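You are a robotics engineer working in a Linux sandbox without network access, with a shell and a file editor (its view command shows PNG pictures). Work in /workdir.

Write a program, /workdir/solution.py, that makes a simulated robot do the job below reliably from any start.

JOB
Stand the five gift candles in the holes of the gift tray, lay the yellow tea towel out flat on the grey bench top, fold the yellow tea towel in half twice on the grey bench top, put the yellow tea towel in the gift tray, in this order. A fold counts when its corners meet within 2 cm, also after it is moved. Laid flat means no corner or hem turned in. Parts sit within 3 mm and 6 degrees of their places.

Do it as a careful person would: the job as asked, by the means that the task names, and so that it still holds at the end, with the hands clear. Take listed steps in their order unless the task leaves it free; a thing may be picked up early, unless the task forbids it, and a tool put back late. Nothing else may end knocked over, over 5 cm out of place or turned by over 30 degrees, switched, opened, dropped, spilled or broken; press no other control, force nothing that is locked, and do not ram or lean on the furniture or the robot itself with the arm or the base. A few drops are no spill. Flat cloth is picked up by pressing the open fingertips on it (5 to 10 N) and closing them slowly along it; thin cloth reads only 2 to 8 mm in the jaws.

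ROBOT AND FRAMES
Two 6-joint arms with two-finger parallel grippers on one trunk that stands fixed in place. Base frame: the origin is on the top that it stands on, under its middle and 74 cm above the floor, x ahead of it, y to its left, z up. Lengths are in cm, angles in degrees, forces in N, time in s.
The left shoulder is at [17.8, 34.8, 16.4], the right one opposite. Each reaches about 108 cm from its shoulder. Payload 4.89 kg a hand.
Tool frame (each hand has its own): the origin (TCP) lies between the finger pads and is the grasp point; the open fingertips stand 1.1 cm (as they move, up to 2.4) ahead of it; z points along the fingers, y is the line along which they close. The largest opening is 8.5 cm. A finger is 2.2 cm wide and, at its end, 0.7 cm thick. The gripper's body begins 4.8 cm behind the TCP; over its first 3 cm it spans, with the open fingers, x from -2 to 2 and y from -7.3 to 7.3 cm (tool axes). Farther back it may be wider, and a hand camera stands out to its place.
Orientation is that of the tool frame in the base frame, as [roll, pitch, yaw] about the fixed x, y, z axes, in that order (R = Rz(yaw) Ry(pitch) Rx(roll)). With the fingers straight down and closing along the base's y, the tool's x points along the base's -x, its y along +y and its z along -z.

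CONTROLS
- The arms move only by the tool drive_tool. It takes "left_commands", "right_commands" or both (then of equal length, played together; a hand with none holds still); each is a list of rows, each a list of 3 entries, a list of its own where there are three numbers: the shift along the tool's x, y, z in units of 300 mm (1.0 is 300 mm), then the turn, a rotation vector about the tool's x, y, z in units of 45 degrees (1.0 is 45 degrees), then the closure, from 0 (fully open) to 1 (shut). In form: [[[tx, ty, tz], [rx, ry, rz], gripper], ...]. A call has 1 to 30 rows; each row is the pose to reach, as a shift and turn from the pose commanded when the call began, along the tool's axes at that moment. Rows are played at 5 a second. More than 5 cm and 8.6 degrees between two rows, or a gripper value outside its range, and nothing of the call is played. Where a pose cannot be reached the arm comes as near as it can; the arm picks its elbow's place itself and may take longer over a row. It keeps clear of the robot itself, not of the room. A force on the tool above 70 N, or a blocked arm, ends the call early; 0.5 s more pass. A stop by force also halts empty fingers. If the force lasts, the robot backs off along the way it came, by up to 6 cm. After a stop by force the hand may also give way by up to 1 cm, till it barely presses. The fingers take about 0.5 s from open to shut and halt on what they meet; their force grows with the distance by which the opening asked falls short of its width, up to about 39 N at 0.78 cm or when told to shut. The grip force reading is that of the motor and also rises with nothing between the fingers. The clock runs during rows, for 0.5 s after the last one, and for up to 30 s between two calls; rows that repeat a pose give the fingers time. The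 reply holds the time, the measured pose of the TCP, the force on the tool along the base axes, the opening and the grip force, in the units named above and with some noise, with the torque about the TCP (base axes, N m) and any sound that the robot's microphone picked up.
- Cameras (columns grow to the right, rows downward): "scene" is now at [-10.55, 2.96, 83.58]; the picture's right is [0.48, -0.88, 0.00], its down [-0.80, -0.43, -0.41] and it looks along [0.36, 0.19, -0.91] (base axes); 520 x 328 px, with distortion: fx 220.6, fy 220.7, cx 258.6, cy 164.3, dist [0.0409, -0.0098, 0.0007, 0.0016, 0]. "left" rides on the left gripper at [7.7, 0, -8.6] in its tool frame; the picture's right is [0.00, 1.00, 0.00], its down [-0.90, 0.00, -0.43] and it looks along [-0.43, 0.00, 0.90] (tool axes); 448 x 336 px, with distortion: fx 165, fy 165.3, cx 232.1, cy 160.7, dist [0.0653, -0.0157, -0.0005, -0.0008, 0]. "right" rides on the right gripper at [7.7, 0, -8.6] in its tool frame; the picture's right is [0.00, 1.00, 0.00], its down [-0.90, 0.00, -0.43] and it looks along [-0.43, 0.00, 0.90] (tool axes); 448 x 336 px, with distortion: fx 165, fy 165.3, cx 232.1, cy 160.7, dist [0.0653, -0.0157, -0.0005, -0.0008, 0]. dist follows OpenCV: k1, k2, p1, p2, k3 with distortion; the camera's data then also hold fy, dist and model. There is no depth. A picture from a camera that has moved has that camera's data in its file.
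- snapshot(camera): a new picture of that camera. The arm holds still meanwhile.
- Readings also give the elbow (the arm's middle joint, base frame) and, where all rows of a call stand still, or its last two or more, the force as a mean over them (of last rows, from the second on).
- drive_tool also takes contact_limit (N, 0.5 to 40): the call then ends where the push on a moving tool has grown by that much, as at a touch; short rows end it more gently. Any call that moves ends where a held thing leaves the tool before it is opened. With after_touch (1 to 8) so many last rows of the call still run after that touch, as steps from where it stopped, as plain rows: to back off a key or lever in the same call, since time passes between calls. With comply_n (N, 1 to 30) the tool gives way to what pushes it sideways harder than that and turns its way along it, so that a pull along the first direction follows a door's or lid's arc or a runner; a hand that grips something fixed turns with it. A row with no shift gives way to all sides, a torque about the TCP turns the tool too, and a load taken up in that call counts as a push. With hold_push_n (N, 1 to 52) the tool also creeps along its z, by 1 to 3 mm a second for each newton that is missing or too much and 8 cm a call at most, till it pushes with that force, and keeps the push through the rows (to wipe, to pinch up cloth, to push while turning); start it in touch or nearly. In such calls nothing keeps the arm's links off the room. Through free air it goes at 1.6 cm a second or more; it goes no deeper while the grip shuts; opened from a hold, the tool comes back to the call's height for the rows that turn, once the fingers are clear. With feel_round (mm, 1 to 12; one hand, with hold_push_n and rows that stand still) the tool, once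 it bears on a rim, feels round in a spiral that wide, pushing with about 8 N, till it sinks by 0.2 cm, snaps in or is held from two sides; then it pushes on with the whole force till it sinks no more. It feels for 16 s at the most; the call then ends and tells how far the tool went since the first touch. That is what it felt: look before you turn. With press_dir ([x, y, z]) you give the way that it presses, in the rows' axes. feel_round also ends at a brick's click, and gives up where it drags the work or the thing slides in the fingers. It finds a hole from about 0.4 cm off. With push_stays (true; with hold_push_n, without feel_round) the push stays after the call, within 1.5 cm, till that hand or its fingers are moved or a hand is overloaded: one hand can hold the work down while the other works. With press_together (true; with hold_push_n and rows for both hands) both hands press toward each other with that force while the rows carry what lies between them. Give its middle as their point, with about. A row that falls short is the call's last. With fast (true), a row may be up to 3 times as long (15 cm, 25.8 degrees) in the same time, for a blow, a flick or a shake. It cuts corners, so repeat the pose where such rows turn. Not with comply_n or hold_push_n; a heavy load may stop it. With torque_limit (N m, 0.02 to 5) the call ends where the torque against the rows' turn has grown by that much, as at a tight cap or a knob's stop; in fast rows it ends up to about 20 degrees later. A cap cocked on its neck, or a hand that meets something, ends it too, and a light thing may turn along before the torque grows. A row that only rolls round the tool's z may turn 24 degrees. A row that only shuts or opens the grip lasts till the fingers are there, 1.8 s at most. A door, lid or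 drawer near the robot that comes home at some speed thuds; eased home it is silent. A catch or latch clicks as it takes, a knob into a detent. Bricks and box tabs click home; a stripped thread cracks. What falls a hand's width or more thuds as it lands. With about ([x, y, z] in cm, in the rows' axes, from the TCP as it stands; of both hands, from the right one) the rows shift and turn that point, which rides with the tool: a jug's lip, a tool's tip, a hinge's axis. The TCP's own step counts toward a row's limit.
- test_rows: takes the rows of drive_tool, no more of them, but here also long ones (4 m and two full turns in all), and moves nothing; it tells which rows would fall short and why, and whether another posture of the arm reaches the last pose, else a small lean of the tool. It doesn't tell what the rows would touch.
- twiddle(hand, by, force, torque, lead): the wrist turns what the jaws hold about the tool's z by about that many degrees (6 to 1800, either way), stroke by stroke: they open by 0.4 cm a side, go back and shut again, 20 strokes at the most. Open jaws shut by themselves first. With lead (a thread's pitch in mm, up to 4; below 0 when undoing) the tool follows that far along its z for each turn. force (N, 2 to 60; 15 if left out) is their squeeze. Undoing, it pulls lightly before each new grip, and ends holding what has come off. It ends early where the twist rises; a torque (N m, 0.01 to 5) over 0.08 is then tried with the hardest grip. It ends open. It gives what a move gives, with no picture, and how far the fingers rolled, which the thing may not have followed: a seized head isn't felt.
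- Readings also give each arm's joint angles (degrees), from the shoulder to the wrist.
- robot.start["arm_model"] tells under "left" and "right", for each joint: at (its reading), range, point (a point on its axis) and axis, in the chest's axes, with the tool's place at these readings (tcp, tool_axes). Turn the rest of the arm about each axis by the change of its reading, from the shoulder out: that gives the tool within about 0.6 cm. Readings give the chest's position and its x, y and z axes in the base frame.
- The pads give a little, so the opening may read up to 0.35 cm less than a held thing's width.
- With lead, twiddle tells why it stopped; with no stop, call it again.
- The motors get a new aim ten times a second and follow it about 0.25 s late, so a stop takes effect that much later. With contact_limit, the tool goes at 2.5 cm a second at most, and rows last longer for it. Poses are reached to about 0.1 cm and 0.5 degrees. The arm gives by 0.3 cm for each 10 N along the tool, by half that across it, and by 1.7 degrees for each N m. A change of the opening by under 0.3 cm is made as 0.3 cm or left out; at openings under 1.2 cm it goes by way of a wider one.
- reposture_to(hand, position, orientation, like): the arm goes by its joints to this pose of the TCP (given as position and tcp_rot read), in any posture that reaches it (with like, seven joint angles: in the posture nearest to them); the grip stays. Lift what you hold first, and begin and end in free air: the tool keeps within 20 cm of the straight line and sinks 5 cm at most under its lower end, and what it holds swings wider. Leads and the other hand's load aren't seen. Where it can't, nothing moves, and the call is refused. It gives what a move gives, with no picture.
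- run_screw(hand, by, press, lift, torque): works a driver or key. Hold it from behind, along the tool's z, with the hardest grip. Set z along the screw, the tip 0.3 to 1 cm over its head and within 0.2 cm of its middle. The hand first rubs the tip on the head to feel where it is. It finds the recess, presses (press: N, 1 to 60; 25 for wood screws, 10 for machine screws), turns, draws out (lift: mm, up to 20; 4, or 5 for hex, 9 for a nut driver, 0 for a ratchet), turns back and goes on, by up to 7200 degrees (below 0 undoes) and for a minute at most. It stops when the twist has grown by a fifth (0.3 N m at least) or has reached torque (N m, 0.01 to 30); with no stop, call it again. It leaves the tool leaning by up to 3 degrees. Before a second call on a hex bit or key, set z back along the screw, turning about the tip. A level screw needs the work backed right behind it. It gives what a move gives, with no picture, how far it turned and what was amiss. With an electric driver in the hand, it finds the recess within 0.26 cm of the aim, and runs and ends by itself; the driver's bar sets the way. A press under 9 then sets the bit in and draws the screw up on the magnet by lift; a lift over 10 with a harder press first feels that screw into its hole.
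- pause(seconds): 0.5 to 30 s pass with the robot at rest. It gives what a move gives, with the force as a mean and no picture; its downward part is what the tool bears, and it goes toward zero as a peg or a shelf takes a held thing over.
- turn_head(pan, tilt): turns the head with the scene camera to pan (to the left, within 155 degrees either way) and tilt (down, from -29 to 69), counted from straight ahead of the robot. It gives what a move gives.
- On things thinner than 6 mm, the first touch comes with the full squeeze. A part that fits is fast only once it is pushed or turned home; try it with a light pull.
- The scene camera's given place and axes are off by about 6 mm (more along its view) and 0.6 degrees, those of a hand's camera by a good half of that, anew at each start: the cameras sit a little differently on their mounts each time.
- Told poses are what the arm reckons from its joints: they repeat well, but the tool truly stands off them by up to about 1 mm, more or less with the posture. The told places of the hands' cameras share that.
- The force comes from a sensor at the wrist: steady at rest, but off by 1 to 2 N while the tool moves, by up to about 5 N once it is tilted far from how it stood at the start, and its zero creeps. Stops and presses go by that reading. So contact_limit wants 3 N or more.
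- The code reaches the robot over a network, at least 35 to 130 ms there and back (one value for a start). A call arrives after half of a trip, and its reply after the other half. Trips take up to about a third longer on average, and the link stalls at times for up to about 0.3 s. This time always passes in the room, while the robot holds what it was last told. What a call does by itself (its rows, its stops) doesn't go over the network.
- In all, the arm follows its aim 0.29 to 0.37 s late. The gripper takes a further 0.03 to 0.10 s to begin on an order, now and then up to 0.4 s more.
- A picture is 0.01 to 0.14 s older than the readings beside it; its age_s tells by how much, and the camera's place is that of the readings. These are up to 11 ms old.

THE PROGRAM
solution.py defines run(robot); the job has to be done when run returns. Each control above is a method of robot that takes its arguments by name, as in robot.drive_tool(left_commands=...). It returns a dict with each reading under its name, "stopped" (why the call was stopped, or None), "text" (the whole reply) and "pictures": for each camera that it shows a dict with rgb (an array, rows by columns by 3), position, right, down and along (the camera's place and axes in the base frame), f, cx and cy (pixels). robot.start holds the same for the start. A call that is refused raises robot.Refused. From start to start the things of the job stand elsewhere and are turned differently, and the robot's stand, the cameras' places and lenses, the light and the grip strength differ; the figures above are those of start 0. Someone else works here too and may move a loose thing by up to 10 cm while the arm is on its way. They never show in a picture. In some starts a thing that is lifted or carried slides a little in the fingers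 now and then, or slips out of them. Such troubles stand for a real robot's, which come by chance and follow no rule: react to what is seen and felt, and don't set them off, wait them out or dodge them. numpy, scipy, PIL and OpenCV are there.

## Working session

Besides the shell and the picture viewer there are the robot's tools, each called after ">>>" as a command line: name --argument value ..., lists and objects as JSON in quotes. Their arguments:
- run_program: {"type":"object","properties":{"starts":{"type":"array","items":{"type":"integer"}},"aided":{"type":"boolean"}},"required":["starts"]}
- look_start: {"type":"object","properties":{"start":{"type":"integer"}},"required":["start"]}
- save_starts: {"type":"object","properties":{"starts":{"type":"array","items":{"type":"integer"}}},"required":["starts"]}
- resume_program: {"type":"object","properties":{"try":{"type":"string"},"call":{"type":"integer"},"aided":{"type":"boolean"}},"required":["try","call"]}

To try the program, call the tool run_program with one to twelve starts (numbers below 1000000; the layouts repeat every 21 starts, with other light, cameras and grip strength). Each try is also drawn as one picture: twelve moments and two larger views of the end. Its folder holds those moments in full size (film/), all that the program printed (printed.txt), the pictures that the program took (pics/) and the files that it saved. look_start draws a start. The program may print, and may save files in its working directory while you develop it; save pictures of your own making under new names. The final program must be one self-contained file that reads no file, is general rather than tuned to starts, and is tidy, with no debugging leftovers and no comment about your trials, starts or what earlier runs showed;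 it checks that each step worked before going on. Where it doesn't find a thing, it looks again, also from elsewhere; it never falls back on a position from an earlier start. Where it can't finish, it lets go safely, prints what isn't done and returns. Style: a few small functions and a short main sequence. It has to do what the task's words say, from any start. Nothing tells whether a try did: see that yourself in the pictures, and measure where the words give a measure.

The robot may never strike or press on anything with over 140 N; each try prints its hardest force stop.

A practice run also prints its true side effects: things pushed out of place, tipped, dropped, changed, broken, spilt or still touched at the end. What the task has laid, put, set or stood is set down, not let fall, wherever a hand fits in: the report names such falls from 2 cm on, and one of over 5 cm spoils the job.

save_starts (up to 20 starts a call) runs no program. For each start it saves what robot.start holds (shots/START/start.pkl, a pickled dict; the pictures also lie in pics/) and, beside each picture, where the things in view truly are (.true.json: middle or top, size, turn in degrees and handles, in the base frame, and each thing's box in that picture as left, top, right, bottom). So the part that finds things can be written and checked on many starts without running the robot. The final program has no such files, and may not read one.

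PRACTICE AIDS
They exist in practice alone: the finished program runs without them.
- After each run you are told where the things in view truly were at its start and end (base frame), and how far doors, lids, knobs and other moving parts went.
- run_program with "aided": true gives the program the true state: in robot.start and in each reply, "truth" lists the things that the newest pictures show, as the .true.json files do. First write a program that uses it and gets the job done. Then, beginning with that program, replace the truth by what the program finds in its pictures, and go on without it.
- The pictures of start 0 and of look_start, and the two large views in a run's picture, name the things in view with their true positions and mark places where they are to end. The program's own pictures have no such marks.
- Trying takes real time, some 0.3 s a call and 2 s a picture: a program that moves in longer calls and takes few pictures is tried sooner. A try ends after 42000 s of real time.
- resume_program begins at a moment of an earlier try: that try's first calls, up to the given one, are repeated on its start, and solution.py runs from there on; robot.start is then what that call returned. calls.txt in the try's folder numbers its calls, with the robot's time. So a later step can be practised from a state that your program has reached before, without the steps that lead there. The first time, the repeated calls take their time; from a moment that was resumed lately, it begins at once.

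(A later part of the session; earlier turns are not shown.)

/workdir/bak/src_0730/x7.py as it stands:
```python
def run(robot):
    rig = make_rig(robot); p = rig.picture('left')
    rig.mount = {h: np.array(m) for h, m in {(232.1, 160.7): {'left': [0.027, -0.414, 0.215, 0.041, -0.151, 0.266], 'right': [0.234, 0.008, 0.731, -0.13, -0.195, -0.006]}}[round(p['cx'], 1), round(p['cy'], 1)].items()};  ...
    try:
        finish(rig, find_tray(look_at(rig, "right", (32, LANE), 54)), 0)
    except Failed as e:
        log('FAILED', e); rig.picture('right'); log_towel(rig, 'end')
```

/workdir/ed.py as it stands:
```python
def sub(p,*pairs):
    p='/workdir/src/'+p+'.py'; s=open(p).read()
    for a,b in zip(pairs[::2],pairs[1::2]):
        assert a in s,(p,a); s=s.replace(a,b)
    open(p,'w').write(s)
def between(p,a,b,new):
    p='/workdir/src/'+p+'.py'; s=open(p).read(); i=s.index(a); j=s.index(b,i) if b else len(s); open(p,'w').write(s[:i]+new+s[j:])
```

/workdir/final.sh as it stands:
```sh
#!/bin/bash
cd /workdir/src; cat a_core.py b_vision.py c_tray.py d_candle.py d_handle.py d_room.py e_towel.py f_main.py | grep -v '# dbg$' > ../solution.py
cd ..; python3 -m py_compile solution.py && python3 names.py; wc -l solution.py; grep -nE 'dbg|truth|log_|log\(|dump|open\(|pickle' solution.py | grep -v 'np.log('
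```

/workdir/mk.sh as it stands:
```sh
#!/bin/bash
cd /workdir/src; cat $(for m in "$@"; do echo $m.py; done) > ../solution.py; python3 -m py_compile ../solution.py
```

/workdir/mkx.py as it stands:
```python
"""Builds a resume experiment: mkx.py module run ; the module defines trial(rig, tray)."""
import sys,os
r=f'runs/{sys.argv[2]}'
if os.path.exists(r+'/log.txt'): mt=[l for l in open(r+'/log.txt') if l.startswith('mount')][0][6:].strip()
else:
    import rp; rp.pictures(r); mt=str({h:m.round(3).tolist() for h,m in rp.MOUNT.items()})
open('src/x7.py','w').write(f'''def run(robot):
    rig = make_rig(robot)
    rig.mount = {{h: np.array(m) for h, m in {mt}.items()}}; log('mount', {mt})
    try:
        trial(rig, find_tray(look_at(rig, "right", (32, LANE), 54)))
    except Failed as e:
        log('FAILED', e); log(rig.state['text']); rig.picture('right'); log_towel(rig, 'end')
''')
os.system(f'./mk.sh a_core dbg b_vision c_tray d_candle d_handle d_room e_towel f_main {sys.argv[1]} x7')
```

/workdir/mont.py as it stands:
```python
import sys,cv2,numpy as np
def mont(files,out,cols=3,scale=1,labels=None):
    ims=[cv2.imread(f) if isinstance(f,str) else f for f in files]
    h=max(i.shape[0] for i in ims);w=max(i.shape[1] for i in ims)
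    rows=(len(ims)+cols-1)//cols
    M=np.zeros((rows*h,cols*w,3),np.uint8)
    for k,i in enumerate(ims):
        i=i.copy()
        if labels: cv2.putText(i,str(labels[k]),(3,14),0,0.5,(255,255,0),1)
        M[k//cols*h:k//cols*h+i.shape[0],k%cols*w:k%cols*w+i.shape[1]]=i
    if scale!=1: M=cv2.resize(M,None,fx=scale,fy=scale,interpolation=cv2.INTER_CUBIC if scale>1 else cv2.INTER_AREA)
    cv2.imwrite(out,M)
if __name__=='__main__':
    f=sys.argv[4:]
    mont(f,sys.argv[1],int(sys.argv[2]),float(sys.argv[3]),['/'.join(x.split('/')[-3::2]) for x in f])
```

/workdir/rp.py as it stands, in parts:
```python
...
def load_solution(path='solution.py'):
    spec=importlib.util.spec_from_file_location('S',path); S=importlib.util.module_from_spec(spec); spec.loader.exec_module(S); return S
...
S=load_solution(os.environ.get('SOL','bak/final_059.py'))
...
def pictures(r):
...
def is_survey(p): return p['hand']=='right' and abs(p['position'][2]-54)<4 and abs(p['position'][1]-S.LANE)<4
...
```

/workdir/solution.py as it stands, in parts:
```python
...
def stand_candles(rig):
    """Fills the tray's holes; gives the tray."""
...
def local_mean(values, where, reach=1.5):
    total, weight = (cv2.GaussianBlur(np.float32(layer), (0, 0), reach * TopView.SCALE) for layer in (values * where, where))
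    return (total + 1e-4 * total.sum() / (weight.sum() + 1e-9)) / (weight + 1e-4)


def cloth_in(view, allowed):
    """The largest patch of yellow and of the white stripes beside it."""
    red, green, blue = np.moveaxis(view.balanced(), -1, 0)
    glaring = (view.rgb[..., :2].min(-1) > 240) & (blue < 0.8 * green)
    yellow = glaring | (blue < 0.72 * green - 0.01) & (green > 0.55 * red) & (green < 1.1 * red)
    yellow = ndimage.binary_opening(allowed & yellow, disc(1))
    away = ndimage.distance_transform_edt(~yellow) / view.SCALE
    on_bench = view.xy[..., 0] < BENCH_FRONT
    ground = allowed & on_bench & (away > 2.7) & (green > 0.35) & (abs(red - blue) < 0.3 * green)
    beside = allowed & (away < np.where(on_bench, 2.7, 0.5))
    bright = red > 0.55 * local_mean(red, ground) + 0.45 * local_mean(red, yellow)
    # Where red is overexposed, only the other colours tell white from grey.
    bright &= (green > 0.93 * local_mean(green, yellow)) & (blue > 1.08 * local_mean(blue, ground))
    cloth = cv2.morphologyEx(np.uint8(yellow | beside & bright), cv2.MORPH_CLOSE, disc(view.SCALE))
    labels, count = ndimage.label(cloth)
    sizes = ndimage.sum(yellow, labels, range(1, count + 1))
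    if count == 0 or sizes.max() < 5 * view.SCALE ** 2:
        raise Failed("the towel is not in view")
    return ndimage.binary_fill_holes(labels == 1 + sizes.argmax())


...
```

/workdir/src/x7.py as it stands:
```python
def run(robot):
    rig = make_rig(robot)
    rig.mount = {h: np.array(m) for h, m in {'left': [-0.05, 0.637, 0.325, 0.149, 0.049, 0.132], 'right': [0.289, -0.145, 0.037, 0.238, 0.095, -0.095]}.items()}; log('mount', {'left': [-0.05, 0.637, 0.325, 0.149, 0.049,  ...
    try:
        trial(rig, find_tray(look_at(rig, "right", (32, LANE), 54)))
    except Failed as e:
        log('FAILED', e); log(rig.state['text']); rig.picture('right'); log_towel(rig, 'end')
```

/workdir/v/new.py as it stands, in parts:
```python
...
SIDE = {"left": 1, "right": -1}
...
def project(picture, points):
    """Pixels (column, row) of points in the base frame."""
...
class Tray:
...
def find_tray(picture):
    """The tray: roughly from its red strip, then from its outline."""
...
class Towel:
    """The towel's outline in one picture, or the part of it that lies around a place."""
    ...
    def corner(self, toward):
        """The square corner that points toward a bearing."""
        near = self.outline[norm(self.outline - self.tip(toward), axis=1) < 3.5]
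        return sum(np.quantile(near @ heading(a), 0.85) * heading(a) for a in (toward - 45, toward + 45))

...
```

```bash
cd /workdir && PYTHONPATH=/workdir python3 - <<'EOF'
from ed import *
sub('e_towel','''    bright = red > 0.55 * local_mean(red, ground) + 0.45 * local_mean(red, yellow)
    # Where red is overexposed, only the other colours tell white from grey.
    bright &= (green > 0.93 * local_mean(green, yellow)) & (blue > 1.08 * local_mean(blue, ground))
    cloth = cv2.morphologyEx(np.uint8(yellow | beside & bright),''','''    bright = red > 0.55 * local_mean(red, ground) + 0.45 * local_mean(red, yellow)
    bright &= green > 0.92 * local_mean(green, yellow)      # red may be overexposed on the bench too
    unlike_bench = (red > 1.15 * local_mean(red, ground)) | (abs(blue / local_mean(blue, ground) - 1) > 0.13)
    cloth = cv2.morphologyEx(np.uint8(yellow | beside & bright & unlike_bench),''')
EOF
cat > src/y5.py <<'EOF'
def trial(rig, tray):
    stand_candles(rig)
EOF
python3 mkx.py y5 059_start201; sed -i 's/trial(rig, find_tray(look_at(rig, "right", (32, LANE), 54)))/trial(rig, None)/' solution.py; sed -i "s/^            log(\"TROUBLE\", trouble)  # dbg/            log('TROUBLE', trouble, rig.state['text'])/" solution.py; tail -7 solution.py | cut -c1-100
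```

```text
def run(robot):
    rig = make_rig(robot)
    rig.mount = {h: np.array(m) for h, m in {'left': [0.081, -0.309, 0.209, 0.127, -0.128, -0.213], 
    try:
        trial(rig, None)
    except Failed as e:
        log('FAILED', e); log(rig.state['text']); rig.picture('right'); log_towel(rig, 'end')
```

>>> resume_program --try "059_start201" --call 103 --aided true

```text
start 201: the program ran to its end; ended at 594 s after 146 calls; force stops 0; side effects: none; picture: runs/064_start201/film.png
truly, at the start (base frame, cm): gift tray middle [31.1, 16.7, 1.5], turned 110.0 degrees; gift candle middle [48.6, 44.9, 3.5], turned 90.0 degrees; gift candle middle [41.8, 44.9, 3.5], turned 90.0 degrees; gift candle middle [35.0, 44.8, 3.5], turned 90.0 degrees; gift candle middle [27.7, 36.9, 1.9], turned -178.0 degrees; gift candle middle [17.5, 47.2, 3.1], turned -131.0 degrees; yellow tea towel middle [34.3, -16.0, 1.7], its own corners [[23.4, -21.2, 0.1], [29.2, -14.3, 0.1], [32.0, 0.5, 0.2], [52.7, -23.8, 0.1]], 30% lying open; grey bench top top [15.7, -10.3, 0.0], turned -90.0 degrees; gift tray top [32.1, 14.0, 0.5], turned 110.0 degrees; tealight pack middle [49.2, -46.8, 1.0], turned 93.0 degrees; green t-shirt middle [15.6, 69.3, 3.6], its own corners (two of the hem, then the upper outer ends) [[23.6, 69.0, 0.3], [16.1, 67.1, 0.2], [13.8, 79.3, 0.1], [21.6, 62.2, 0.3]], the middle of its top edge [6.3, 74.7, 0.2], 18% lying open; birthday candle pack middle [41.4, -46.8, 0.9], turned 93.0 degrees; candle board middle [35.0, 44.8, 0.5], turned 90.0 degrees
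truly, at the end (base frame, cm): gift tray middle [31.7, 16.7, 1.5], turned 109.0 degrees; gift candle middle [33.8, 29.5, 3.1], turned 5.0 degrees; gift candle middle [28.0, 27.6, 3.1], turned 29.0 degrees; gift candle middle [39.7, 31.5, 3.1], turned 68.0 degrees; gift candle middle [22.1, 25.4, 3.1], turned 9.0 degrees; gift candle middle [16.3, 23.5, 3.1], turned -150.0 degrees; yellow tea towel middle [35.3, -19.3, 1.9], its own corners [[23.3, -20.8, 0.1], [30.2, -15.0, 0.1], [34.5, -7.8, 0.1], [53.7, -26.1, 0.1]], 26% lying open; grey bench top top [15.7, -10.3, 0.0], turned -90.0 degrees; gift tray top [32.6, 13.9, 0.5], turned 109.0 degrees; tealight pack middle [49.2, -46.8, 1.0], turned 93.0 degrees; birthday candle pack middle [41.4, -46.8, 0.9], turned 93.0 degrees; green mailer right inner wall middle [39.5, -58.6, 0.2], turned to 0.0 degrees (shut 90.0, open 0.0); green mailer right wall top middle [39.5, -62.1, 0.2], turned to 0.0 degrees (shut 90.0, open 0.0); matchbox middle [33.8, -46.8, 0.8], turned 93.0 degrees; green mailer right front ear middle [48.6, -66.7, 0.2], turned to -0.0 degrees (shut 90.0, open 0.0); green mailer right outer wall middle [39.5, -65.7, 0.2], turned to -0.0 degrees (shut 90.0, open 0.0)
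truly, parts that move: green mailer right inner wall turns from 90 (shut) to 0 (open) degrees: 0 at the start, 0 to 0 on the way, 0 at the end; green mailer right front ear turns from 90 (shut) to 0 (open) degrees: -0 at the start, -0 to -0 on the way, -0 at the end; green mailer right outer wall turns from 90 (shut) to 0 (open) degrees: -0 at the start, -0 to -0 on the way, -0 at the end; green mailer right back ear turns from 90 (shut) to 0 (open) degrees: 0 at the start, 0 to 0 on the way, 0 at the end; green mailer right lid wing turns from 90 (shut) to 0 (open) degrees: 0 at the start, 0 to 0 on the way, 0 at the end; green mailer right wall top turns from 90 (shut) to 0 (open) degrees: 0 at the start, 0 to 0 on the way, 0 at the end
Looking at the candles anew: a pose is out of reach
Looking at the candles anew: a pose is out of reach
Looking at the candles anew: a pose is out of reach
```

```bash
cd /workdir && grep -E -A0 'hold|TROUBLE|!!|joint angles|left_position|left_tcp|survey|inspect|goal' runs/064_start201/log.txt | grep -v right_joint | cut -c1-260 | head -60
```

```text
# survey 9 253.2 [31.16 16.75] 109.8 [1 1 1 0 0]
--
  inspect 15 [ 0.1   0.11 -0.02] 90:90 s0.89 [ 0.1  -0.1  -0.02] 90:90 s0.82
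  hold (53, 1.5) [27.62 36.8   1.97] [ 27.76  34.41   3.16   2.12 -36.94  93.33]
--
  goal [21.43 25.47  3.1 ] [ 16.38 -50.41 -72.  ]
--
   !! the left tool went since the first touch: [0.62, -0.12, -0.04]
--
# survey 36 335.1 [31.57 16.71] 108.9 [1 1 1 1 0]
--
  inspect 42 [ 0.1  -0.25 -0.15] 19:22 s0.76 [ 0.16 -0.01  0.06] 21:22 s0.66
  hold (53, 1.5) [17.33 47.19  3.11] [17.6  47.19  5.79 32.38 -0.63 -1.11]
--
   !! left hand out of reach, approached as far as the arm can: row 11 (row 11: the arm would meet the robot's body; short by 0.6 cm and 0.0 degrees)
TROUBLE a pose is out of reach time: 359.9
left_position: [18.29, 47.14, 8.13]
left_tcp_rot: [-179.7, -32.3, 178.5]
--
left_joint angles: [-42.4, -28.4, 0.0, 150.9, 97.8, 111.6, -39.1]
--
--
# survey 56 379.6 [31.56 16.73] 109.0 [1 1 1 1 0]
--
  inspect 62 [ 0.35 -0.19 -0.1 ] 90:22 s0.78 [ 0.17 -0.02  0.01] 21:22 s0.67
  hold (53, 1.5) [17.34 47.18  3.16] [17.61 47.16  5.84 32.23 -1.83 -3.24]
--
   !! left hand out of reach, approached as far as the arm can: row 11 (row 11: the arm would meet the robot's body; short by 0.8 cm and 0.0 degrees)
TROUBLE a pose is out of reach time: 404.5
left_position: [18.3, 47.14, 8.31]
left_tcp_rot: [-179.7, -32.5, 176.6]
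--
left_joint angles: [-41.5, -28.7, 0.0, 150.7, 97.5, 112.1, -39.9]
--
--
# survey 76 424.1 [31.56 16.73] 109.0 [1 1 1 1 0]
--
  inspect 82 [ 0.27 -0.11 -0.04] 90:22 s0.78 [ 0.13 -0.03  0.02] 20:22 s0.70
  hold (53, 1.5) [17.37 47.16  3.14] [17.68 47.14  5.8  33.14 -2.71 -4.67]
--
   !! left hand out of reach, approached as far as the arm can: row 11 (row 11: the arm would meet the robot's body; short by 0.7 cm and 0.0 degrees)
TROUBLE a pose is out of reach time: 448.6
left_position: [18.46, 47.13, 8.23]
left_tcp_rot: [-179.8, -33.1, 175.0]
--
left_joint angles: [-40.1, -27.7, 0.0, 150.7, 98.1, 112.6, -40.0]
--
--
# survey 96 468.2 [31.54 16.72] 108.9 [1 1 1 1 0]
--
  inspect 102 [ 0.1  -0.26 -0.11] 19:22 s0.76 [ 0.13 -0.04  0.06] 20:22 s0.71
  hold (70, 0) [17.36 47.16  3.1 ] [18.49 47.4   4.06 49.24 10.49  6.68]
--
   !! margin left -0.6 [19.1  47.51  5.3  49.23 10.35  6.53]
--
  goal [29.48  9.97  2.4 ] [  12.86   15.32 -130.04]
--
# survey 121 529.7 [31.53 16.76] 109.0 [1 1 1 1 0]
--
  inspect 127 [ 0.51 -0.16 -1.25] 41:90 s0.74 [ 0.17 -0.08 -0.17] 90:90 s0.73
```

```bash
cd /workdir && ./final.sh && cp solution.py v/new.py && cat > lh.py <<'EOF'
import sys
from rp import *
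N=load_solution('v/new.py'); ims=[];ls=[]
for a in sys.argv[1:]:
    r,cs=a.split(':'); lo,hi=map(int,cs.split('-')); P=pictures(glob.glob('runs/'+r)[0]); tray=None
    for p in P:
        if p['call']>hi: break
        if is_survey(p) and p['call']>=lo: tray=S.find_tray(p)
        elif p['call']>=lo:
            t=N.Towel(p,N.Tray(tray.middle,tray.yaw),np.array([50,p['position'][1]])+(0,-7*S.SIDE[p['hand']])); c=t.corner(45*S.SIDE[p['hand']]); print(p['call'],p['hand'],p['position'].round(1),c.round(1))
            im=p['rgb'][:,:,::-1].copy(); cv2.drawMarker(im,tuple(S.project(p,np.r_[c,0.2]).round().astype(int).tolist()),(0,0,255),0,7); ims.append(im); ls.append(f"{p['call']} {p['hand']}")
mont(ims,'v/a.png',4,0.9,ls)
EOF
python3 lh.py 059_start211:660-679 059_start206:1036-1055
```

```text
undefined set()
unused set()
1324 solution.py
python3.13: can't open file '/workdir/lh.py': [Errno 2] No such file or directory
```

View /workdir/v/a.png

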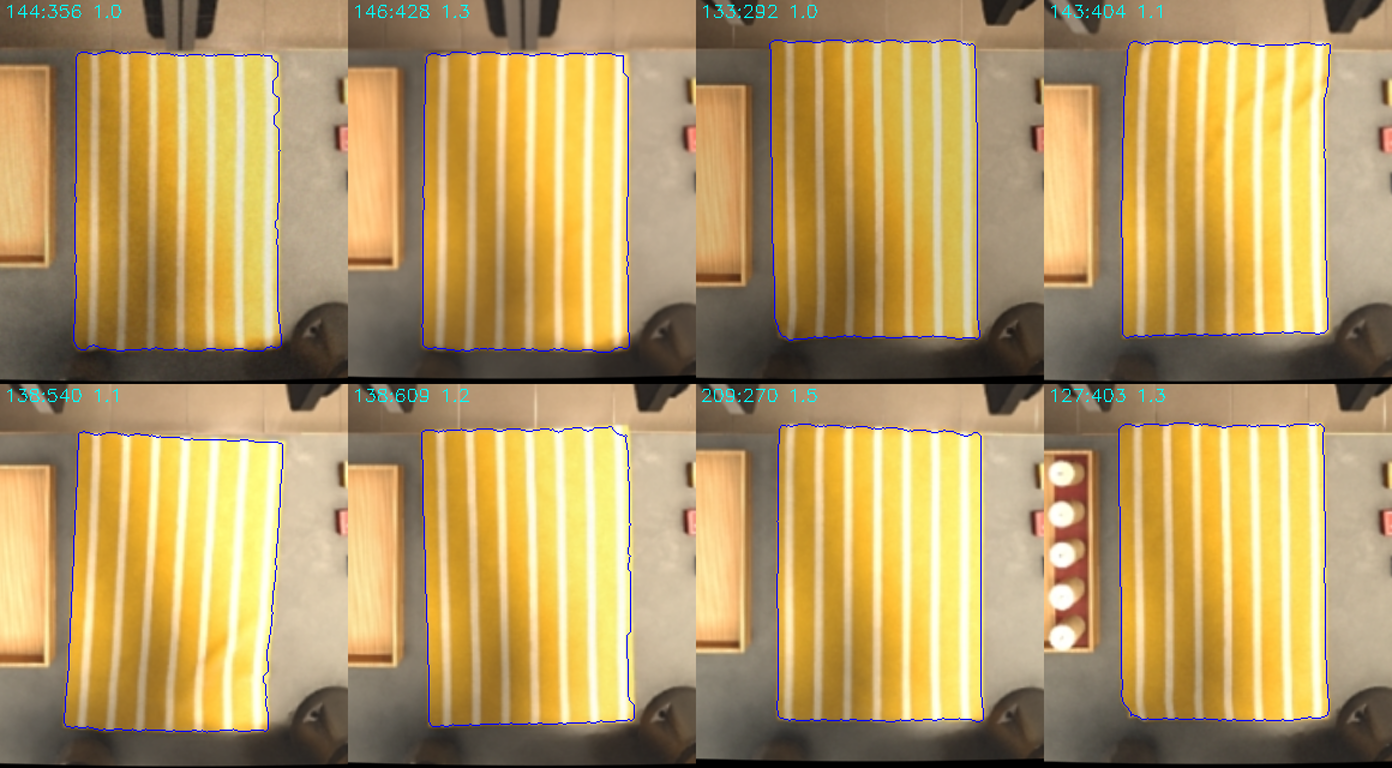

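```bash
cd /workdir; cp solution.py v/new.py; cat > lh.py <<'EOF'
import sys
from rp import *
N=load_solution('v/new.py'); ims=[];ls=[]
for a in sys.argv[1:]:
    r,cs=a.split(':'); lo,hi=map(int,cs.split('-')); P=pictures(glob.glob('runs/'+r)[0]); tray=None
    for p in P:
        if p['call']>hi: break
        if is_survey(p) and p['call']>=lo: tray=S.find_tray(p)
        elif p['call']>=lo:
            out=[]
            for M in (S,N):
                t=M.Towel(p,M.Tray(tray.middle,tray.yaw),np.array([50,p['position'][1]])+(0,-7*S.SIDE[p['hand']])); c=t.corner(45*S.SIDE[p['hand']]); out.append(c.round(1))
            print(p['call'],p['hand'],p['position'].round(1),*out)
            im=p['rgb'][:,:,::-1].copy(); cv2.drawMarker(im,tuple(S.project(p,np.r_[c,0.2]).round().astype(int).tolist()),(0,0,255),0,7); ims.append(im); ls.append(f"{p['call']} {p['hand']}")
mont(ims,'v/a.png',4,0.9,ls)
EOF
python3 lh.py 059_start211:660-679 059_start206:1036-1055
```

```text
667 left [41.2  6.1 54.9] [50.6  2. ] [50.6  2. ]
668 right [ 40.9 -38.   54.6] [ 51.  -32.2] [ 51.  -32.2]
671 left [43.6  6.4 20.6] [50.   1.8] [50.   1.8]
672 right [ 43.9 -37.7  20.5] [ 50.8 -32.2] [ 50.8 -32.2]
1043 left [41.3  7.  55.4] [49.   1.2] [49.   1.2]
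1044 right [ 41.2 -38.2  54.8] [ 52.8 -34.8] [ 50.6 -32.4]
1047 left [42.   5.  21.2] [46.6  0.6] [46.6  0.6]
1048 right [ 46.4 -39.9  20.7] [ 53.2 -30.7] [ 51.  -32.8]
```

View /workdir/v/a.png

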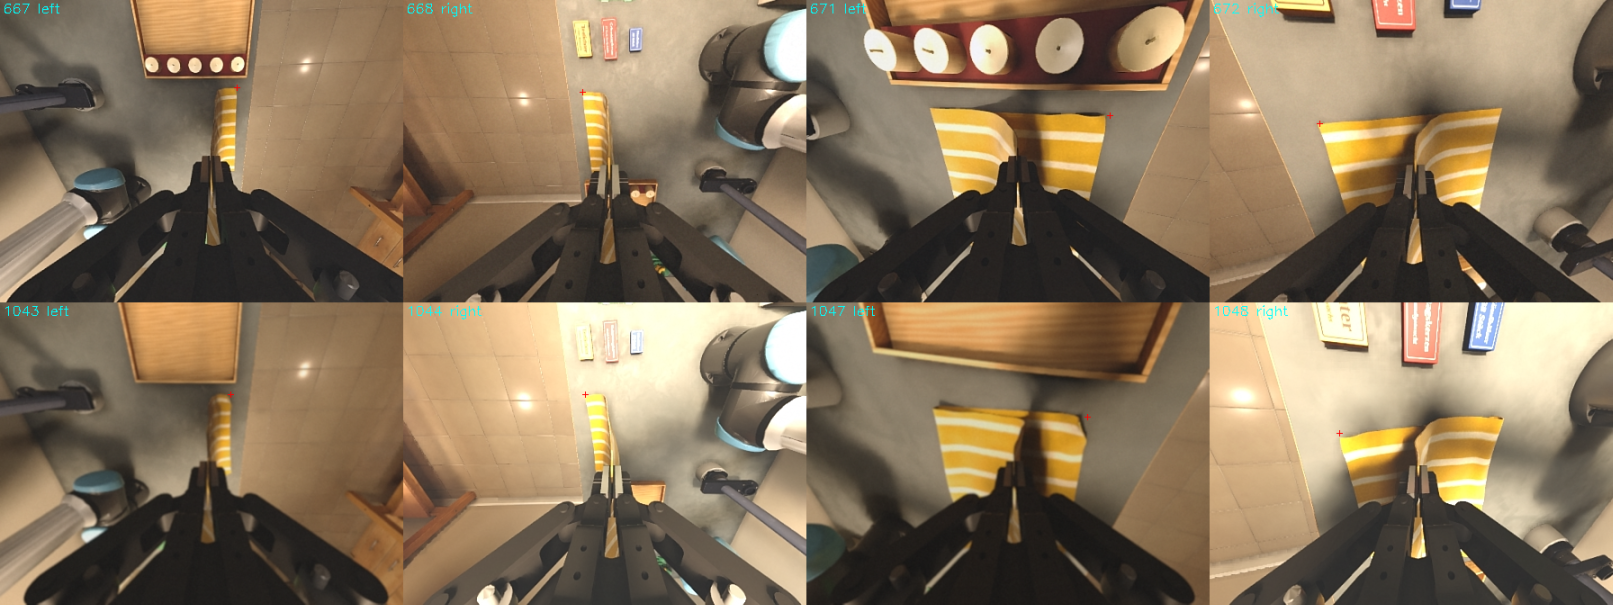

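```bash
cd /workdir; ./final.sh; rm -rf bak/src_065; cp -r src bak/src_065; cp solution.py bak/final_065.py; diff bak/final_059.py solution.py
```

```text
undefined set()
unused set()
1324 solution.py
813c813
< def local_mean(values, where, reach):
---
> def local_mean(values, where, reach=1.5):
825,828c825,831
<     ground = allowed & (away > 2.7) & (green > 0.35) & (abs(red - blue) < 0.3 * green)
<     beside = allowed & (away < np.where(view.xy[..., 0] < BENCH_FRONT, 2.7, 0.5))
<     bright = red > 0.55 * local_mean(red, ground, 1.5) + 0.45 * local_mean(red, yellow, 1.5)
<     cloth = cv2.morphologyEx(np.uint8(yellow | beside & bright), cv2.MORPH_CLOSE, disc(view.SCALE))
---
>     on_bench = view.xy[..., 0] < BENCH_FRONT
>     ground = allowed & on_bench & (away > 2.7) & (green > 0.35) & (abs(red - blue) < 0.3 * green)
>     beside = allowed & (away < np.where(on_bench, 2.7, 0.5))
>     bright = red > 0.55 * local_mean(red, ground) + 0.45 * local_mean(red, yellow)
>     bright &= green > 0.92 * local_mean(green, yellow)      # red may be overexposed on the bench too
>     unlike_bench = (red > 1.15 * local_mean(red, ground)) | (abs(blue / local_mean(blue, ground) - 1) > 0.13)
>     cloth = cv2.morphologyEx(np.uint8(yellow | beside & bright & unlike_bench), cv2.MORPH_CLOSE, disc(view.SCALE))
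1251,1253c1254,1256
<     touch_down = (2, length + 8), (1, length + 2.5), (0, length + 2), (0.7, length + 0.3)
<     lay_taut = (6.7, length - 3.7), (length - 2.7, 6.5), (length + 0.3, 2.4)
<     carry_edge(rig, landing, [(way, z, 30) for way, z in touch_down + lay_taut], ahead)
---
>     touch_down = (2, length + 8, 45), (1, length + 2.2, 45), (0, length + 1.7, 45), (0.7, length, 45)
>     lay_taut = (6.7, length - 3.7, 38), (length - 2.7, 6.5, 30), (length + 0.3, 2.4, 26)
>     carry_edge(rig, landing, touch_down + lay_taut, ahead)
```

>>> run_program --starts '[212,213,214,215,216,217,218,219,220,221,227,232]' --aided false

```text
start 212: the program ran to its end; ended at 912 s after 377 calls; force stops 0; side effects: none; picture: runs/065_start212/film.png
truly, at the start (base frame, cm): gift tray middle [30.7, 19.1, 1.5], turned -105.0 degrees; gift candle middle [50.9, 45.2, 3.5], turned 90.0 degrees; gift candle middle [44.1, 45.1, 3.5], turned 90.0 degrees; gift candle middle [37.3, 45.1, 3.5], turned 90.0 degrees; gift candle middle [30.1, 53.2, 1.9], turned -1.0 degrees; gift candle middle [23.7, 45.0, 3.5], turned 90.0 degrees; yellow tea towel middle [41.7, -6.7, 2.3], its own corners [[31.6, -13.7, 0.1], [36.7, -5.9, 0.1], [41.2, -0.9, 3.3], [57.3, -9.4, -0.8]], 22% lying open; grey bench top top [15.7, -10.4, 0.0], turned -90.0 degrees; gift tray top [31.5, 21.9, 0.5], turned -105.0 degrees; green t-shirt middle [15.7, 69.3, 3.6], its own corners (two of the hem, then the upper outer ends) [[23.6, 69.0, 0.3], [16.1, 67.1, 0.2], [13.8, 79.3, 0.1], [21.6, 62.2, 0.3]], the middle of its top edge [6.3, 74.6, 0.2], 18% lying open
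truly, at the end (base frame, cm): gift tray middle [30.7, 19.1, 1.5], turned -105.0 degrees; gift candle middle [27.6, 7.9, 3.1], turned -29.0 degrees; gift candle middle [33.7, 6.3, 3.1], turned -167.0 degrees; yellow tea towel middle [39.1, -16.8, 2.1], its own corners [[28.6, -13.9, 0.1], [36.4, -10.8, 0.1], [39.5, -12.1, 5.4], [53.4, -26.4, 0.1]], 19% lying open; grey bench top top [15.7, -10.4, 0.0], turned -90.0 degrees; gift tray top [31.4, 21.9, 0.5], turned -105.0 degrees; tealight pack middle [49.2, -46.8, 1.0], turned 93.0 degrees; birthday candle pack middle [41.4, -46.8, 0.9], turned 93.0 degrees; green mailer right inner wall middle [39.5, -58.6, 0.2], turned to 0.0 degrees (shut 90.0, open 0.0); matchbox middle [33.8, -46.8, 0.8], turned 93.0 degrees; green mailer right wall top middle [39.5, -62.1, 0.2], turned to 0.0 degrees (shut 90.0, open 0.0); green mailer right front ear middle [48.6, -66.7, 0.2], turned to -0.0 degrees (shut 90.0, open 0.0); green mailer right outer wall middle [39.5, -65.7, 0.2], turned to -0.0 degrees (shut 90.0, open 0.0); green mailer right back ear middle [30.5, -66.7, 0.2], turned to 0.0 degrees (shut 90.0, open 0.0); green mailer front wall middle [48.7, -77.8, 0.2], turned to 0.0 degrees (shut 90.0, open 0.0); green mailer middle [39.5, -77.8, 0.2], turned 90.0 degrees
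truly, parts that move: green mailer right inner wall turns from 90 (shut) to 0 (open) degrees: 0 at the start, 0 to 0 on the way, 0 at the end; green mailer right wall top turns from 90 (shut) to 0 (open) degrees: 0 at the start, 0 to 0 on the way, 0 at the end; green mailer right front ear turns from 90 (shut) to 0 (open) degrees: -0 at the start, -0 to -0 on the way, -0 at the end; green mailer right outer wall turns from 90 (shut) to 0 (open) degrees: -0 at the start, -0 to -0 on the way, -0 at the end; green mailer right back ear turns from 90 (shut) to 0 (open) degrees: 0 at the start, 0 to 0 on the way, 0 at the end; green mailer front wall turns from 90 (shut) to 0 (open) degrees: 0 at the start, 0 to 0 on the way, 0 at the end
Looking at the candles anew: the candle is not where it seemed to be
Looking at the candles anew: the candle is not where it seemed to be
Looking at the candles anew: the candle is not where it seemed to be
Looking at the candles anew: the candle is not where it seemed to be
Looking at the candles anew: the candle is not where it seemed to be
Looking at the candles anew: the candle is not where it seemed to be
Looking at the candles anew: the candle is not where it seemed to be
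Looking at the candles anew: the candle is not where it seemed to be
Looking at the candles anew: the candle is not where it seemed to be
Looking at the candles anew: the candle is not where it seemed to be
Looking at the candles anew: the candle is not where it seemed to be
Looking at the candles anew: the candle is not where it seemed to be
Not done: stand the candles in the tray; spread and fold the towel and lay it in the tray. Reason: not all candles stand in their holes

start 213: the program ran to its end; ended at 1489 s after 554 calls; force stops 0; side effects: none; picture: runs/065_start213/film.png
truly, at the start (base frame, cm): gift tray middle [29.6, 10.3, 1.5], turned 60.0 degrees; gift candle middle [50.9, 46.9, 3.5], turned 97.0 degrees; gift candle middle [44.4, 37.1, 1.9], turned 2.0 degrees; gift candle middle [37.8, 53.0, 1.9], turned 4.0 degrees; gift candle middle [32.2, 36.6, 1.9], turned -173.0 degrees; gift candle middle [17.4, 30.1, 1.9], turned 87.0 degrees; yellow tea towel middle [35.5, -19.3, 2.1], its own corners [[24.1, -24.9, 0.1], [31.1, -18.0, 0.1], [35.5, -11.6, 4.8], [52.5, -25.9, 0.2]], 24% lying open; grey bench top top [15.7, -10.4, 0.0], turned -90.0 degrees; gift tray top [28.2, 7.7, 0.5], turned 60.0 degrees; tealight pack middle [49.2, -46.8, 1.0], turned 93.0 degrees; birthday candle pack middle [41.4, -46.8, 0.9], turned 93.0 degrees; matchbox middle [33.8, -46.8, 0.8], turned 93.0 degrees; green mailer right inner wall middle [39.5, -58.6, 0.2], turned to 0.0 degrees (shut 90.0, open 0.0); green mailer right wall top middle [39.5, -62.1, 0.2], turned to 0.0 degrees (shut 90.0, open 0.0)
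truly, at the end (base frame, cm): gift tray middle [29.5, 10.0, 1.5], turned 59.0 degrees; gift candle middle [40.9, 16.6, 3.1], turned 108.0 degrees; gift candle middle [30.3, 23.0, 3.1], turned -101.0 degrees; gift candle middle [46.1, 13.3, 3.1], turned -172.0 degrees; gift candle middle [35.5, 19.8, 3.1], turned -154.0 degrees; gift candle middle [24.9, 26.3, 3.1], turned -43.0 degrees; yellow tea towel middle [28.0, 8.1, 0.8], its own corners [[13.3, 6.9, 0.7], [13.8, 7.0, 1.5], [14.0, 7.0, 1.6], [13.6, 7.4, 0.6]], 27% lying open; grey bench top top [15.7, -10.4, 0.0], turned -90.0 degrees; gift tray top [28.0, 7.5, 0.5], turned 59.0 degrees; tealight pack middle [49.2, -46.8, 1.0], turned 93.0 degrees; birthday candle pack middle [41.4, -46.8, 0.9], turned 93.0 degrees; green mailer right inner wall middle [39.5, -58.6, 0.2], turned to 0.0 degrees (shut 90.0, open 0.0); green mailer right wall top middle [39.5, -62.1, 0.2], turned to 0.0 degrees (shut 90.0, open 0.0); matchbox middle [33.8, -46.8, 0.8], turned 93.0 degrees; green mailer right front ear middle [48.6, -66.7, 0.2], turned to -0.0 degrees (shut 90.0, open 0.0); green mailer right outer wall middle [39.5, -65.7, 0.2], turned to -0.0 degrees (shut 90.0, open 0.0)
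truly, parts that move: green mailer right inner wall turns from 90 (shut) to 0 (open) degrees: 0 at the start, 0 to 0 on the way, 0 at the end; green mailer right wall top turns from 90 (shut) to 0 (open) degrees: 0 at the start, 0 to 0 on the way, 0 at the end; green mailer right front ear turns from 90 (shut) to 0 (open) degrees: -0 at the start, -0 to -0 on the way, -0 at the end; green mailer right outer wall turns from 90 (shut) to 0 (open) degrees: -0 at the start, -0 to -0 on the way, -0 at the end; green mailer front wall turns from 90 (shut) to 0 (open) degrees: 0 at the start, 0 to 0 on the way, 0 at the end; green mailer right back ear turns from 90 (shut) to 0 (open) degrees: 0 at the start, 0 to 0 on the way, 0 at the end; green mailer right lid wing turns from 90 (shut) to 0 (open) degrees: 0 at the start, 0 to 0 on the way, 0 at the end
Looking at the candles anew: the candle has been moved

start 214: the program ran to its end; ended at 972 s after 375 calls; force stops 0; side effects: none; picture: runs/065_start214/film.png
truly, at the start (base frame, cm): gift tray middle [29.8, 16.3, 1.5], turned 108.0 degrees; gift candle middle [51.3, 45.2, 3.5], turned 55.0 degrees; gift candle middle [42.9, 42.2, 3.5], turned -175.0 degrees; gift candle middle [36.4, 41.1, 3.5], turned -144.0 degrees; gift candle middle [29.9, 46.4, 3.5], turned 134.0 degrees; gift candle middle [22.0, 44.2, 3.5], turned 89.0 degrees; yellow tea towel middle [30.9, -11.1, 2.0], its own corners [[19.2, -15.7, 0.1], [25.7, -9.3, 0.1], [27.1, -4.6, 0.1], [49.3, -16.7, 0.1]], 25% lying open; grey bench top top [15.7, -10.4, 0.0], turned -90.0 degrees; gift tray top [30.7, 13.6, 0.5], turned 108.0 degrees; tealight pack middle [49.2, -46.8, 1.0], turned 93.0 degrees; green t-shirt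 middle [15.7, 69.3, 3.6], its own corners (two of the hem, then the upper outer ends) [[23.6, 69.0, 0.3], [16.1, 67.1, 0.2], [13.8, 79.3, 0.1], [21.6, 62.2, 0.3]], the middle of its top edge [6.3, 74.6, 0.2], 18% lying open; birthday candle pack middle [41.4, -46.8, 0.9], turned 93.0 degrees; candle board middle [35.6, 43.9, 0.5], turned 89.0 degrees; matchbox middle [33.8, -46.8, 0.8], turned 93.0 degrees
truly, at the end (base frame, cm): gift tray middle [29.7, 16.0, 1.5], turned 106.0 degrees; gift candle middle [20.6, 25.3, 3.1], turned 7.0 degrees; gift candle middle [38.4, 30.5, 3.1], turned 172.0 degrees; gift candle middle [32.5, 28.8, 3.1], turned 131.0 degrees; gift candle middle [26.5, 27.0, 3.1], turned 61.0 degrees; gift candle middle [14.5, 23.7, 3.1], turned 65.0 degrees; yellow tea towel middle [30.0, 13.4, 0.9], its own corners [[21.3, 1.6, 0.8], [21.6, 1.9, 1.0], [21.4, 2.3, 1.2], [21.4, 1.9, 0.7]], 26% lying open; grey bench top top [15.7, -10.4, 0.0], turned -90.0 degrees; gift tray top [30.5, 13.3, 0.5], turned 106.0 degrees; tealight pack middle [49.2, -46.8, 1.0], turned 93.0 degrees; birthday candle pack middle [41.4, -46.8, 0.9], turned 93.0 degrees; green mailer right inner wall middle [39.5, -58.6, 0.2], turned to 0.0 degrees (shut 90.0, open 0.0); green mailer right wall top middle [39.5, -62.1, 0.2], turned to 0.0 degrees (shut 90.0, open 0.0); matchbox middle [33.8, -46.8, 0.8], turned 93.0 degrees; green mailer right front ear middle [48.6, -66.7, 0.2], turned to -0.0 degrees (shut 90.0, open 0.0); green mailer right outer wall middle [39.5, -65.7, 0.2], turned to -0.0 degrees (shut 90.0, open 0.0)
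truly, parts that move: green mailer right inner wall turns from 90 (shut) to 0 (open) degrees: 0 at the start, 0 to 0 on the way, 0 at the end; green mailer right wall top turns from 90 (shut) to 0 (open) degrees: 0 at the start, 0 to 0 on the way, 0 at the end; green mailer right front ear turns from 90 (shut) to 0 (open) degrees: -0 at the start, -0 to -0 on the way, -0 at the end; green mailer right outer wall turns from 90 (shut) to 0 (open) degrees: -0 at the start, -0 to -0 on the way, -0 at the end; green mailer right lid wing turns from 90 (shut) to 0 (open) degrees: 0 at the start, 0 to 0 on the way, 0 at the end; green mailer right back ear turns from 90 (shut) to 0 (open) degrees: 0 at the start, 0 to 0 on the way, 0 at the end

start 215: the program ran to its end; ended at 1031 s after 403 calls; force stops 0; side effects: none; picture: runs/065_start215/film.png
truly, at the start (base frame, cm): gift tray middle [33.3, 17.2, 1.5], turned -178.0 degrees; gift candle middle [46.8, 50.5, 1.9], turned -2.0 degrees; gift candle middle [39.4, 40.5, 3.5], turned -92.0 degrees; gift candle middle [33.9, 42.6, 3.5], turned 86.0 degrees; gift candle middle [25.1, 40.6, 3.5], turned 159.0 degrees; gift candle middle [19.0, 51.4, 1.9], turned -2.0 degrees; yellow tea towel middle [31.8, -11.0, 2.0], its own corners [[21.5, -17.0, 0.1], [27.8, -9.6, 0.1], [29.3, -3.1, 2.0], [48.8, -14.4, 0.1]], 23% lying open; grey bench top top [15.7, -10.4, 0.0], turned -90.0 degrees; gift tray top [36.2, 17.3, 0.5], turned -178.0 degrees; tealight pack middle [49.2, -46.8, 1.0], turned 93.0 degrees; green t-shirt middle [15.7, 69.3, 3.6], its own corners (two of the hem, then the upper outer ends) [[23.6, 69.0, 0.3], [16.1, 67.1, 0.2], [13.8, 79.3, 0.1], [21.6, 62.2, 0.3]],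 the middle of its top edge [6.3, 74.6, 0.2], 18% lying open; birthday candle pack middle [41.4, -46.8, 0.9], turned 93.0 degrees; candle board middle [33.9, 42.6, 0.5], turned 86.0 degrees; matchbox middle [33.8, -46.8, 0.8], turned 93.0 degrees
truly, at the end (base frame, cm): gift tray middle [33.3, 17.1, 1.5], turned -178.0 degrees; gift candle middle [22.2, 4.3, 3.1], turned 86.0 degrees; gift candle middle [21.9, 16.7, 3.1], turned -128.0 degrees; gift candle middle [22.1, 10.5, 3.1], turned 38.0 degrees; gift candle middle [21.4, 29.2, 3.1], turned 99.0 degrees; gift candle middle [21.6, 22.9, 3.1], turned -93.0 degrees; yellow tea towel middle [36.3, 16.9, 0.9], its own corners [[44.9, 5.5, 1.2], [45.5, 5.2, 0.9], [45.4, 5.3, 0.6], [44.3, 5.6, 1.5]], 26% lying open; grey bench top top [15.7, -10.4, 0.0], turned -90.0 degrees; gift tray top [36.2, 17.2, 0.5], turned -178.0 degrees; tealight pack middle [49.2, -46.8, 1.0], turned 93.0 degrees; birthday candle pack middle [41.4, -46.8, 0.9], turned 93.0 degrees; green mailer right inner wall middle [39.5, -58.6, 0.2], turned to 0.0 degrees (shut 90.0, open 0.0); green mailer right wall top middle [39.5, -62.1, 0.2], turned to 0.0 degrees (shut 90.0, open 0.0); matchbox middle [33.8, -46.8, 0.8], turned 93.0 degrees; green mailer right front ear middle [48.6, -66.7, 0.2], turned to -0.0 degrees (shut 90.0, open 0.0); green mailer right outer wall middle [39.5, -65.7, 0.2], turned to -0.0 degrees (shut 90.0, open 0.0)
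truly, parts that move: green mailer right inner wall turns from 90 (shut) to 0 (open) degrees: 0 at the start, 0 to 0 on the way, 0 at the end; green mailer right wall top turns from 90 (shut) to 0 (open) degrees: 0 at the start, 0 to 0 on the way, 0 at the end; green mailer right front ear turns from 90 (shut) to 0 (open) degrees: -0 at the start, -0 to -0 on the way, -0 at the end; green mailer right outer wall turns from 90 (shut) to 0 (open) degrees: -0 at the start, -0 to -0 on the way, -0 at the end; green mailer right back ear turns from 90 (shut) to 0 (open) degrees: 0 at the start, 0 to 0 on the way, 0 at the end; green mailer right lid wing turns from 90 (shut) to 0 (open) degrees: 0 at the start, 0 to 0 on the way, 0 at the end; green mailer back wall turns from 90 (shut) to 0 (open) degrees: -0 at the start, -0 to -0 on the way, -0 at the end

start 216: the program ran to its end; ended at 1054 s after 399 calls; force stops 0; side effects: none; picture: runs/065_start216/film.png
truly, at the start (base frame, cm): gift tray middle [37.3, 15.5, 1.5], turned 95.0 degrees; gift candle middle [42.9, 35.3, 1.9], turned 177.0 degrees; gift candle middle [42.4, 51.8, 1.9], turned -179.0 degrees; gift candle middle [51.2, 36.0, 1.9], turned 3.0 degrees; gift candle middle [30.2, 35.4, 1.9], turned -180.0 degrees; yellow tea towel middle [29.6, -11.5, 2.3], its own corners [[20.3, -20.0, 0.1], [23.5, -11.5, 0.1], [22.3, -5.9, 0.1], [47.2, -12.1, 0.1]], 23% lying open; grey bench top top [15.7, -10.4, 0.0], turned -90.0 degrees; gift tray top [37.6, 12.6, 0.5], turned 95.0 degrees; tealight pack middle [49.2, -46.8, 1.0], turned 93.0 degrees; birthday candle pack middle [41.4, -46.8, 0.9], turned 93.0 degrees; matchbox middle [33.8, -46.8, 0.8], turned 93.0 degrees
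truly, at the end (base frame, cm): gift tray middle [37.4, 15.7, 1.5], turned 95.0 degrees; gift candle middle [36.3, 27.2, 3.1], turned -40.0 degrees; gift candle middle [42.5, 27.7, 3.1], turned -51.0 degrees; gift candle middle [30.1, 26.6, 3.1], turned 177.0 degrees; gift candle middle [48.7, 28.3, 3.1], turned 142.0 degrees; gift candle middle [24.0, 26.1, 3.1], turned 143.0 degrees; yellow tea towel middle [37.2, 13.3, 0.9], its own corners [[26.1, 3.9, 1.0], [26.3, 3.5, 0.9], [25.8, 4.2, 0.6], [26.5, 4.3, 1.7]], 26% lying open; grey bench top top [15.7, -10.4, 0.0], turned -90.0 degrees; gift tray top [37.6, 12.8, 0.5], turned 95.0 degrees; tealight pack middle [49.2, -46.8, 1.0], turned 93.0 degrees; birthday candle pack middle [41.4, -46.8, 0.9], turned 93.0 degrees; green mailer right inner wall middle [39.5, -58.6, 0.2], turned to 0.0 degrees (shut 90.0, open 0.0); green mailer right wall top middle [39.5, -62.1, 0.2], turned to 0.0 degrees (shut 90.0, open 0.0); matchbox middle [33.8, -46.8, 0.8], turned 93.0 degrees; green mailer right front ear middle [48.6, -66.7, 0.2], turned to -0.0 degrees (shut 90.0, open 0.0); green mailer right outer wall middle [39.5, -65.7, 0.2], turned to -0.0 degrees (shut 90.0, open 0.0)
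truly, parts that move: green mailer right inner wall turns from 90 (shut) to 0 (open) degrees: 0 at the start, 0 to 0 on the way, 0 at the end; green mailer right wall top turns from 90 (shut) to 0 (open) degrees: 0 at the start, 0 to 0 on the way, 0 at the end; green mailer right front ear turns from 90 (shut) to 0 (open) degrees: -0 at the start, -0 to -0 on the way, -0 at the end; green mailer right outer wall turns from 90 (shut) to 0 (open) degrees: -0 at the start, -0 to -0 on the way, -0 at the end; green mailer right back ear turns from 90 (shut) to 0 (open) degrees: 0 at the start, 0 to 0 on the way, 0 at the end; green mailer right lid wing turns from 90 (shut) to 0 (open) degrees: 0 at the start, 0 to 0 on the way, 0 at the end

start 217: the program ran to its end; ended at 1120 s after 480 calls; force stops 0; side effects: none; picture: runs/065_start217/film.png
truly, at the start (base frame, cm): gift tray middle [30.9, 15.0, 1.5], turned 129.0 degrees; gift candle middle [51.8, 48.6, 3.5], turned -171.0 degrees; gift candle middle [43.8, 45.7, 3.5], turned 98.0 degrees; gift candle middle [37.1, 44.7, 3.5], turned 98.0 degrees; gift candle middle [30.4, 43.7, 3.5], turned 98.0 degrees; gift candle middle [19.5, 42.5, 3.0], turned -173.0 degrees; yellow tea towel middle [30.2, -16.4, 2.1], its own corners [[18.7, -20.4, 0.1], [26.0, -14.0, 0.1], [28.5, -10.2, 2.6], [48.0, -25.6, 1.9]], 27% lying open; grey bench top top [15.7, -10.4, 0.0], turned -90.0 degrees; gift tray top [32.8, 12.7, 0.5], turned 129.0 degrees; tealight pack middle [49.2, -46.8, 1.0], turned 93.0 degrees; green t-shirt middle [15.7, 69.3, 3.6], its own corners (two of the hem, then the upper outer ends) [[23.6, 69.0, 0.3], [16.1, 67.1, 0.2], [13.8, 79.3, 0.1], [21.6, 62.2, 0.3]],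 the middle of its top edge [6.3, 74.6, 0.2], 18% lying open; birthday candle pack middle [41.4, -46.8, 0.9], turned 93.0 degrees; candle board middle [37.1, 44.7, 0.5], turned 98.0 degrees; matchbox middle [33.8, -46.8, 0.8], turned 93.0 degrees
truly, at the end (base frame, cm): gift tray middle [31.0, 15.0, 1.5], turned 129.0 degrees; gift candle middle [28.7, 27.8, 3.1], turned 117.0 degrees; gift candle middle [14.2, 16.2, 3.1], turned 51.0 degrees; gift candle middle [23.9, 23.9, 3.1], turned 62.0 degrees; yellow tea towel middle [32.9, -21.7, 1.8], its own corners [[19.1, -19.7, 0.1], [28.0, -16.7, 0.1], [32.5, -18.0, 0.1], [51.5, -31.8, 0.1]], 28% lying open; grey bench top top [15.7, -10.4, 0.0], turned -90.0 degrees; gift tray top [32.8, 12.7, 0.5], turned 129.0 degrees; tealight pack middle [49.2, -46.8, 1.0], turned 93.0 degrees; birthday candle pack middle [41.4, -46.8, 0.9], turned 93.0 degrees; green mailer right inner wall middle [39.5, -58.6, 0.2], turned to 0.0 degrees (shut 90.0, open 0.0); matchbox middle [33.8, -46.8, 0.8], turned 93.0 degrees; green mailer right wall top middle [39.5, -62.1, 0.2], turned to 0.0 degrees (shut 90.0, open 0.0); green mailer right front ear middle [48.6, -66.7, 0.2], turned to -0.0 degrees (shut 90.0, open 0.0); green mailer right outer wall middle [39.5, -65.7, 0.2], turned to -0.0 degrees (shut 90.0, open 0.0); green mailer right back ear middle [30.5, -66.7, 0.2], turned to 0.0 degrees (shut 90.0, open 0.0); green mailer front wall middle [48.7, -77.8, 0.2], turned to 0.0 degrees (shut 90.0, open 0.0)
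truly, parts that move: green mailer right inner wall turns from 90 (shut) to 0 (open) degrees: 0 at the start, 0 to 0 on the way, 0 at the end; green mailer right wall top turns from 90 (shut) to 0 (open) degrees: 0 at the start, 0 to 0 on the way, 0 at the end; green mailer right front ear turns from 90 (shut) to 0 (open) degrees: -0 at the start, -0 to -0 on the way, -0 at the end; green mailer right outer wall turns from 90 (shut) to 0 (open) degrees: -0 at the start, -0 to -0 on the way, -0 at the end; green mailer right back ear turns from 90 (shut) to 0 (open) degrees: 0 at the start, 0 to 0 on the way, 0 at the end; green mailer front wall turns from 90 (shut) to 0 (open) degrees: 0 at the start, 0 to 0 on the way, 0 at the end
Looking at the candles anew: stopped in row 5 (left hand): the held thing left the tool; the commanded pose is now the measured one
Looking at the candles anew: stopped in row 5 (left hand): the held thing left the tool; the commanded pose is now the measured one
Looking at the candles anew: the left hand can't reach [17. 38.  9.]
Looking at the candles anew: the left hand can't reach [17. 38.  9.]
Looking at the candles anew: the left hand can't reach [17. 38.  9.]
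Looking at the candles anew: the left hand can't reach [17. 38.  9.]
Looking at the candles anew: the left hand can't reach [17. 38.  9.]
Looking at the candles anew: the left hand can't reach [17. 38.  9.]
Looking at the candles anew: the candle is not where it seemed to be
Looking at the candles anew: the candle is not where it seemed to be
Looking at the candles anew: the candle is not where it seemed to be
Looking at the candles anew: the candle is not where it seemed to be
Looking at the candles anew: the left hand can't reach [17. 38.  9.]
Looking at the candles anew: the candle is not where it seemed to be
Looking at the candles anew: the candle is not where it seemed to be
Looking at the candles anew: the left hand can't reach [17. 38.  9.]
Looking at the candles anew: the candle is not where it seemed to be
Looking at the candles anew: the candle is not where it seemed to be
Looking at the candles anew: the candle is not where it seemed to be
Not done: stand the candles in the tray; spread and fold the towel and lay it in the tray. Reason: not all candles stand in their holes

start 218: the program ran to its end; ended at 1247 s after 486 calls; force stops 0; side effects: none; picture: runs/065_start218/film.png
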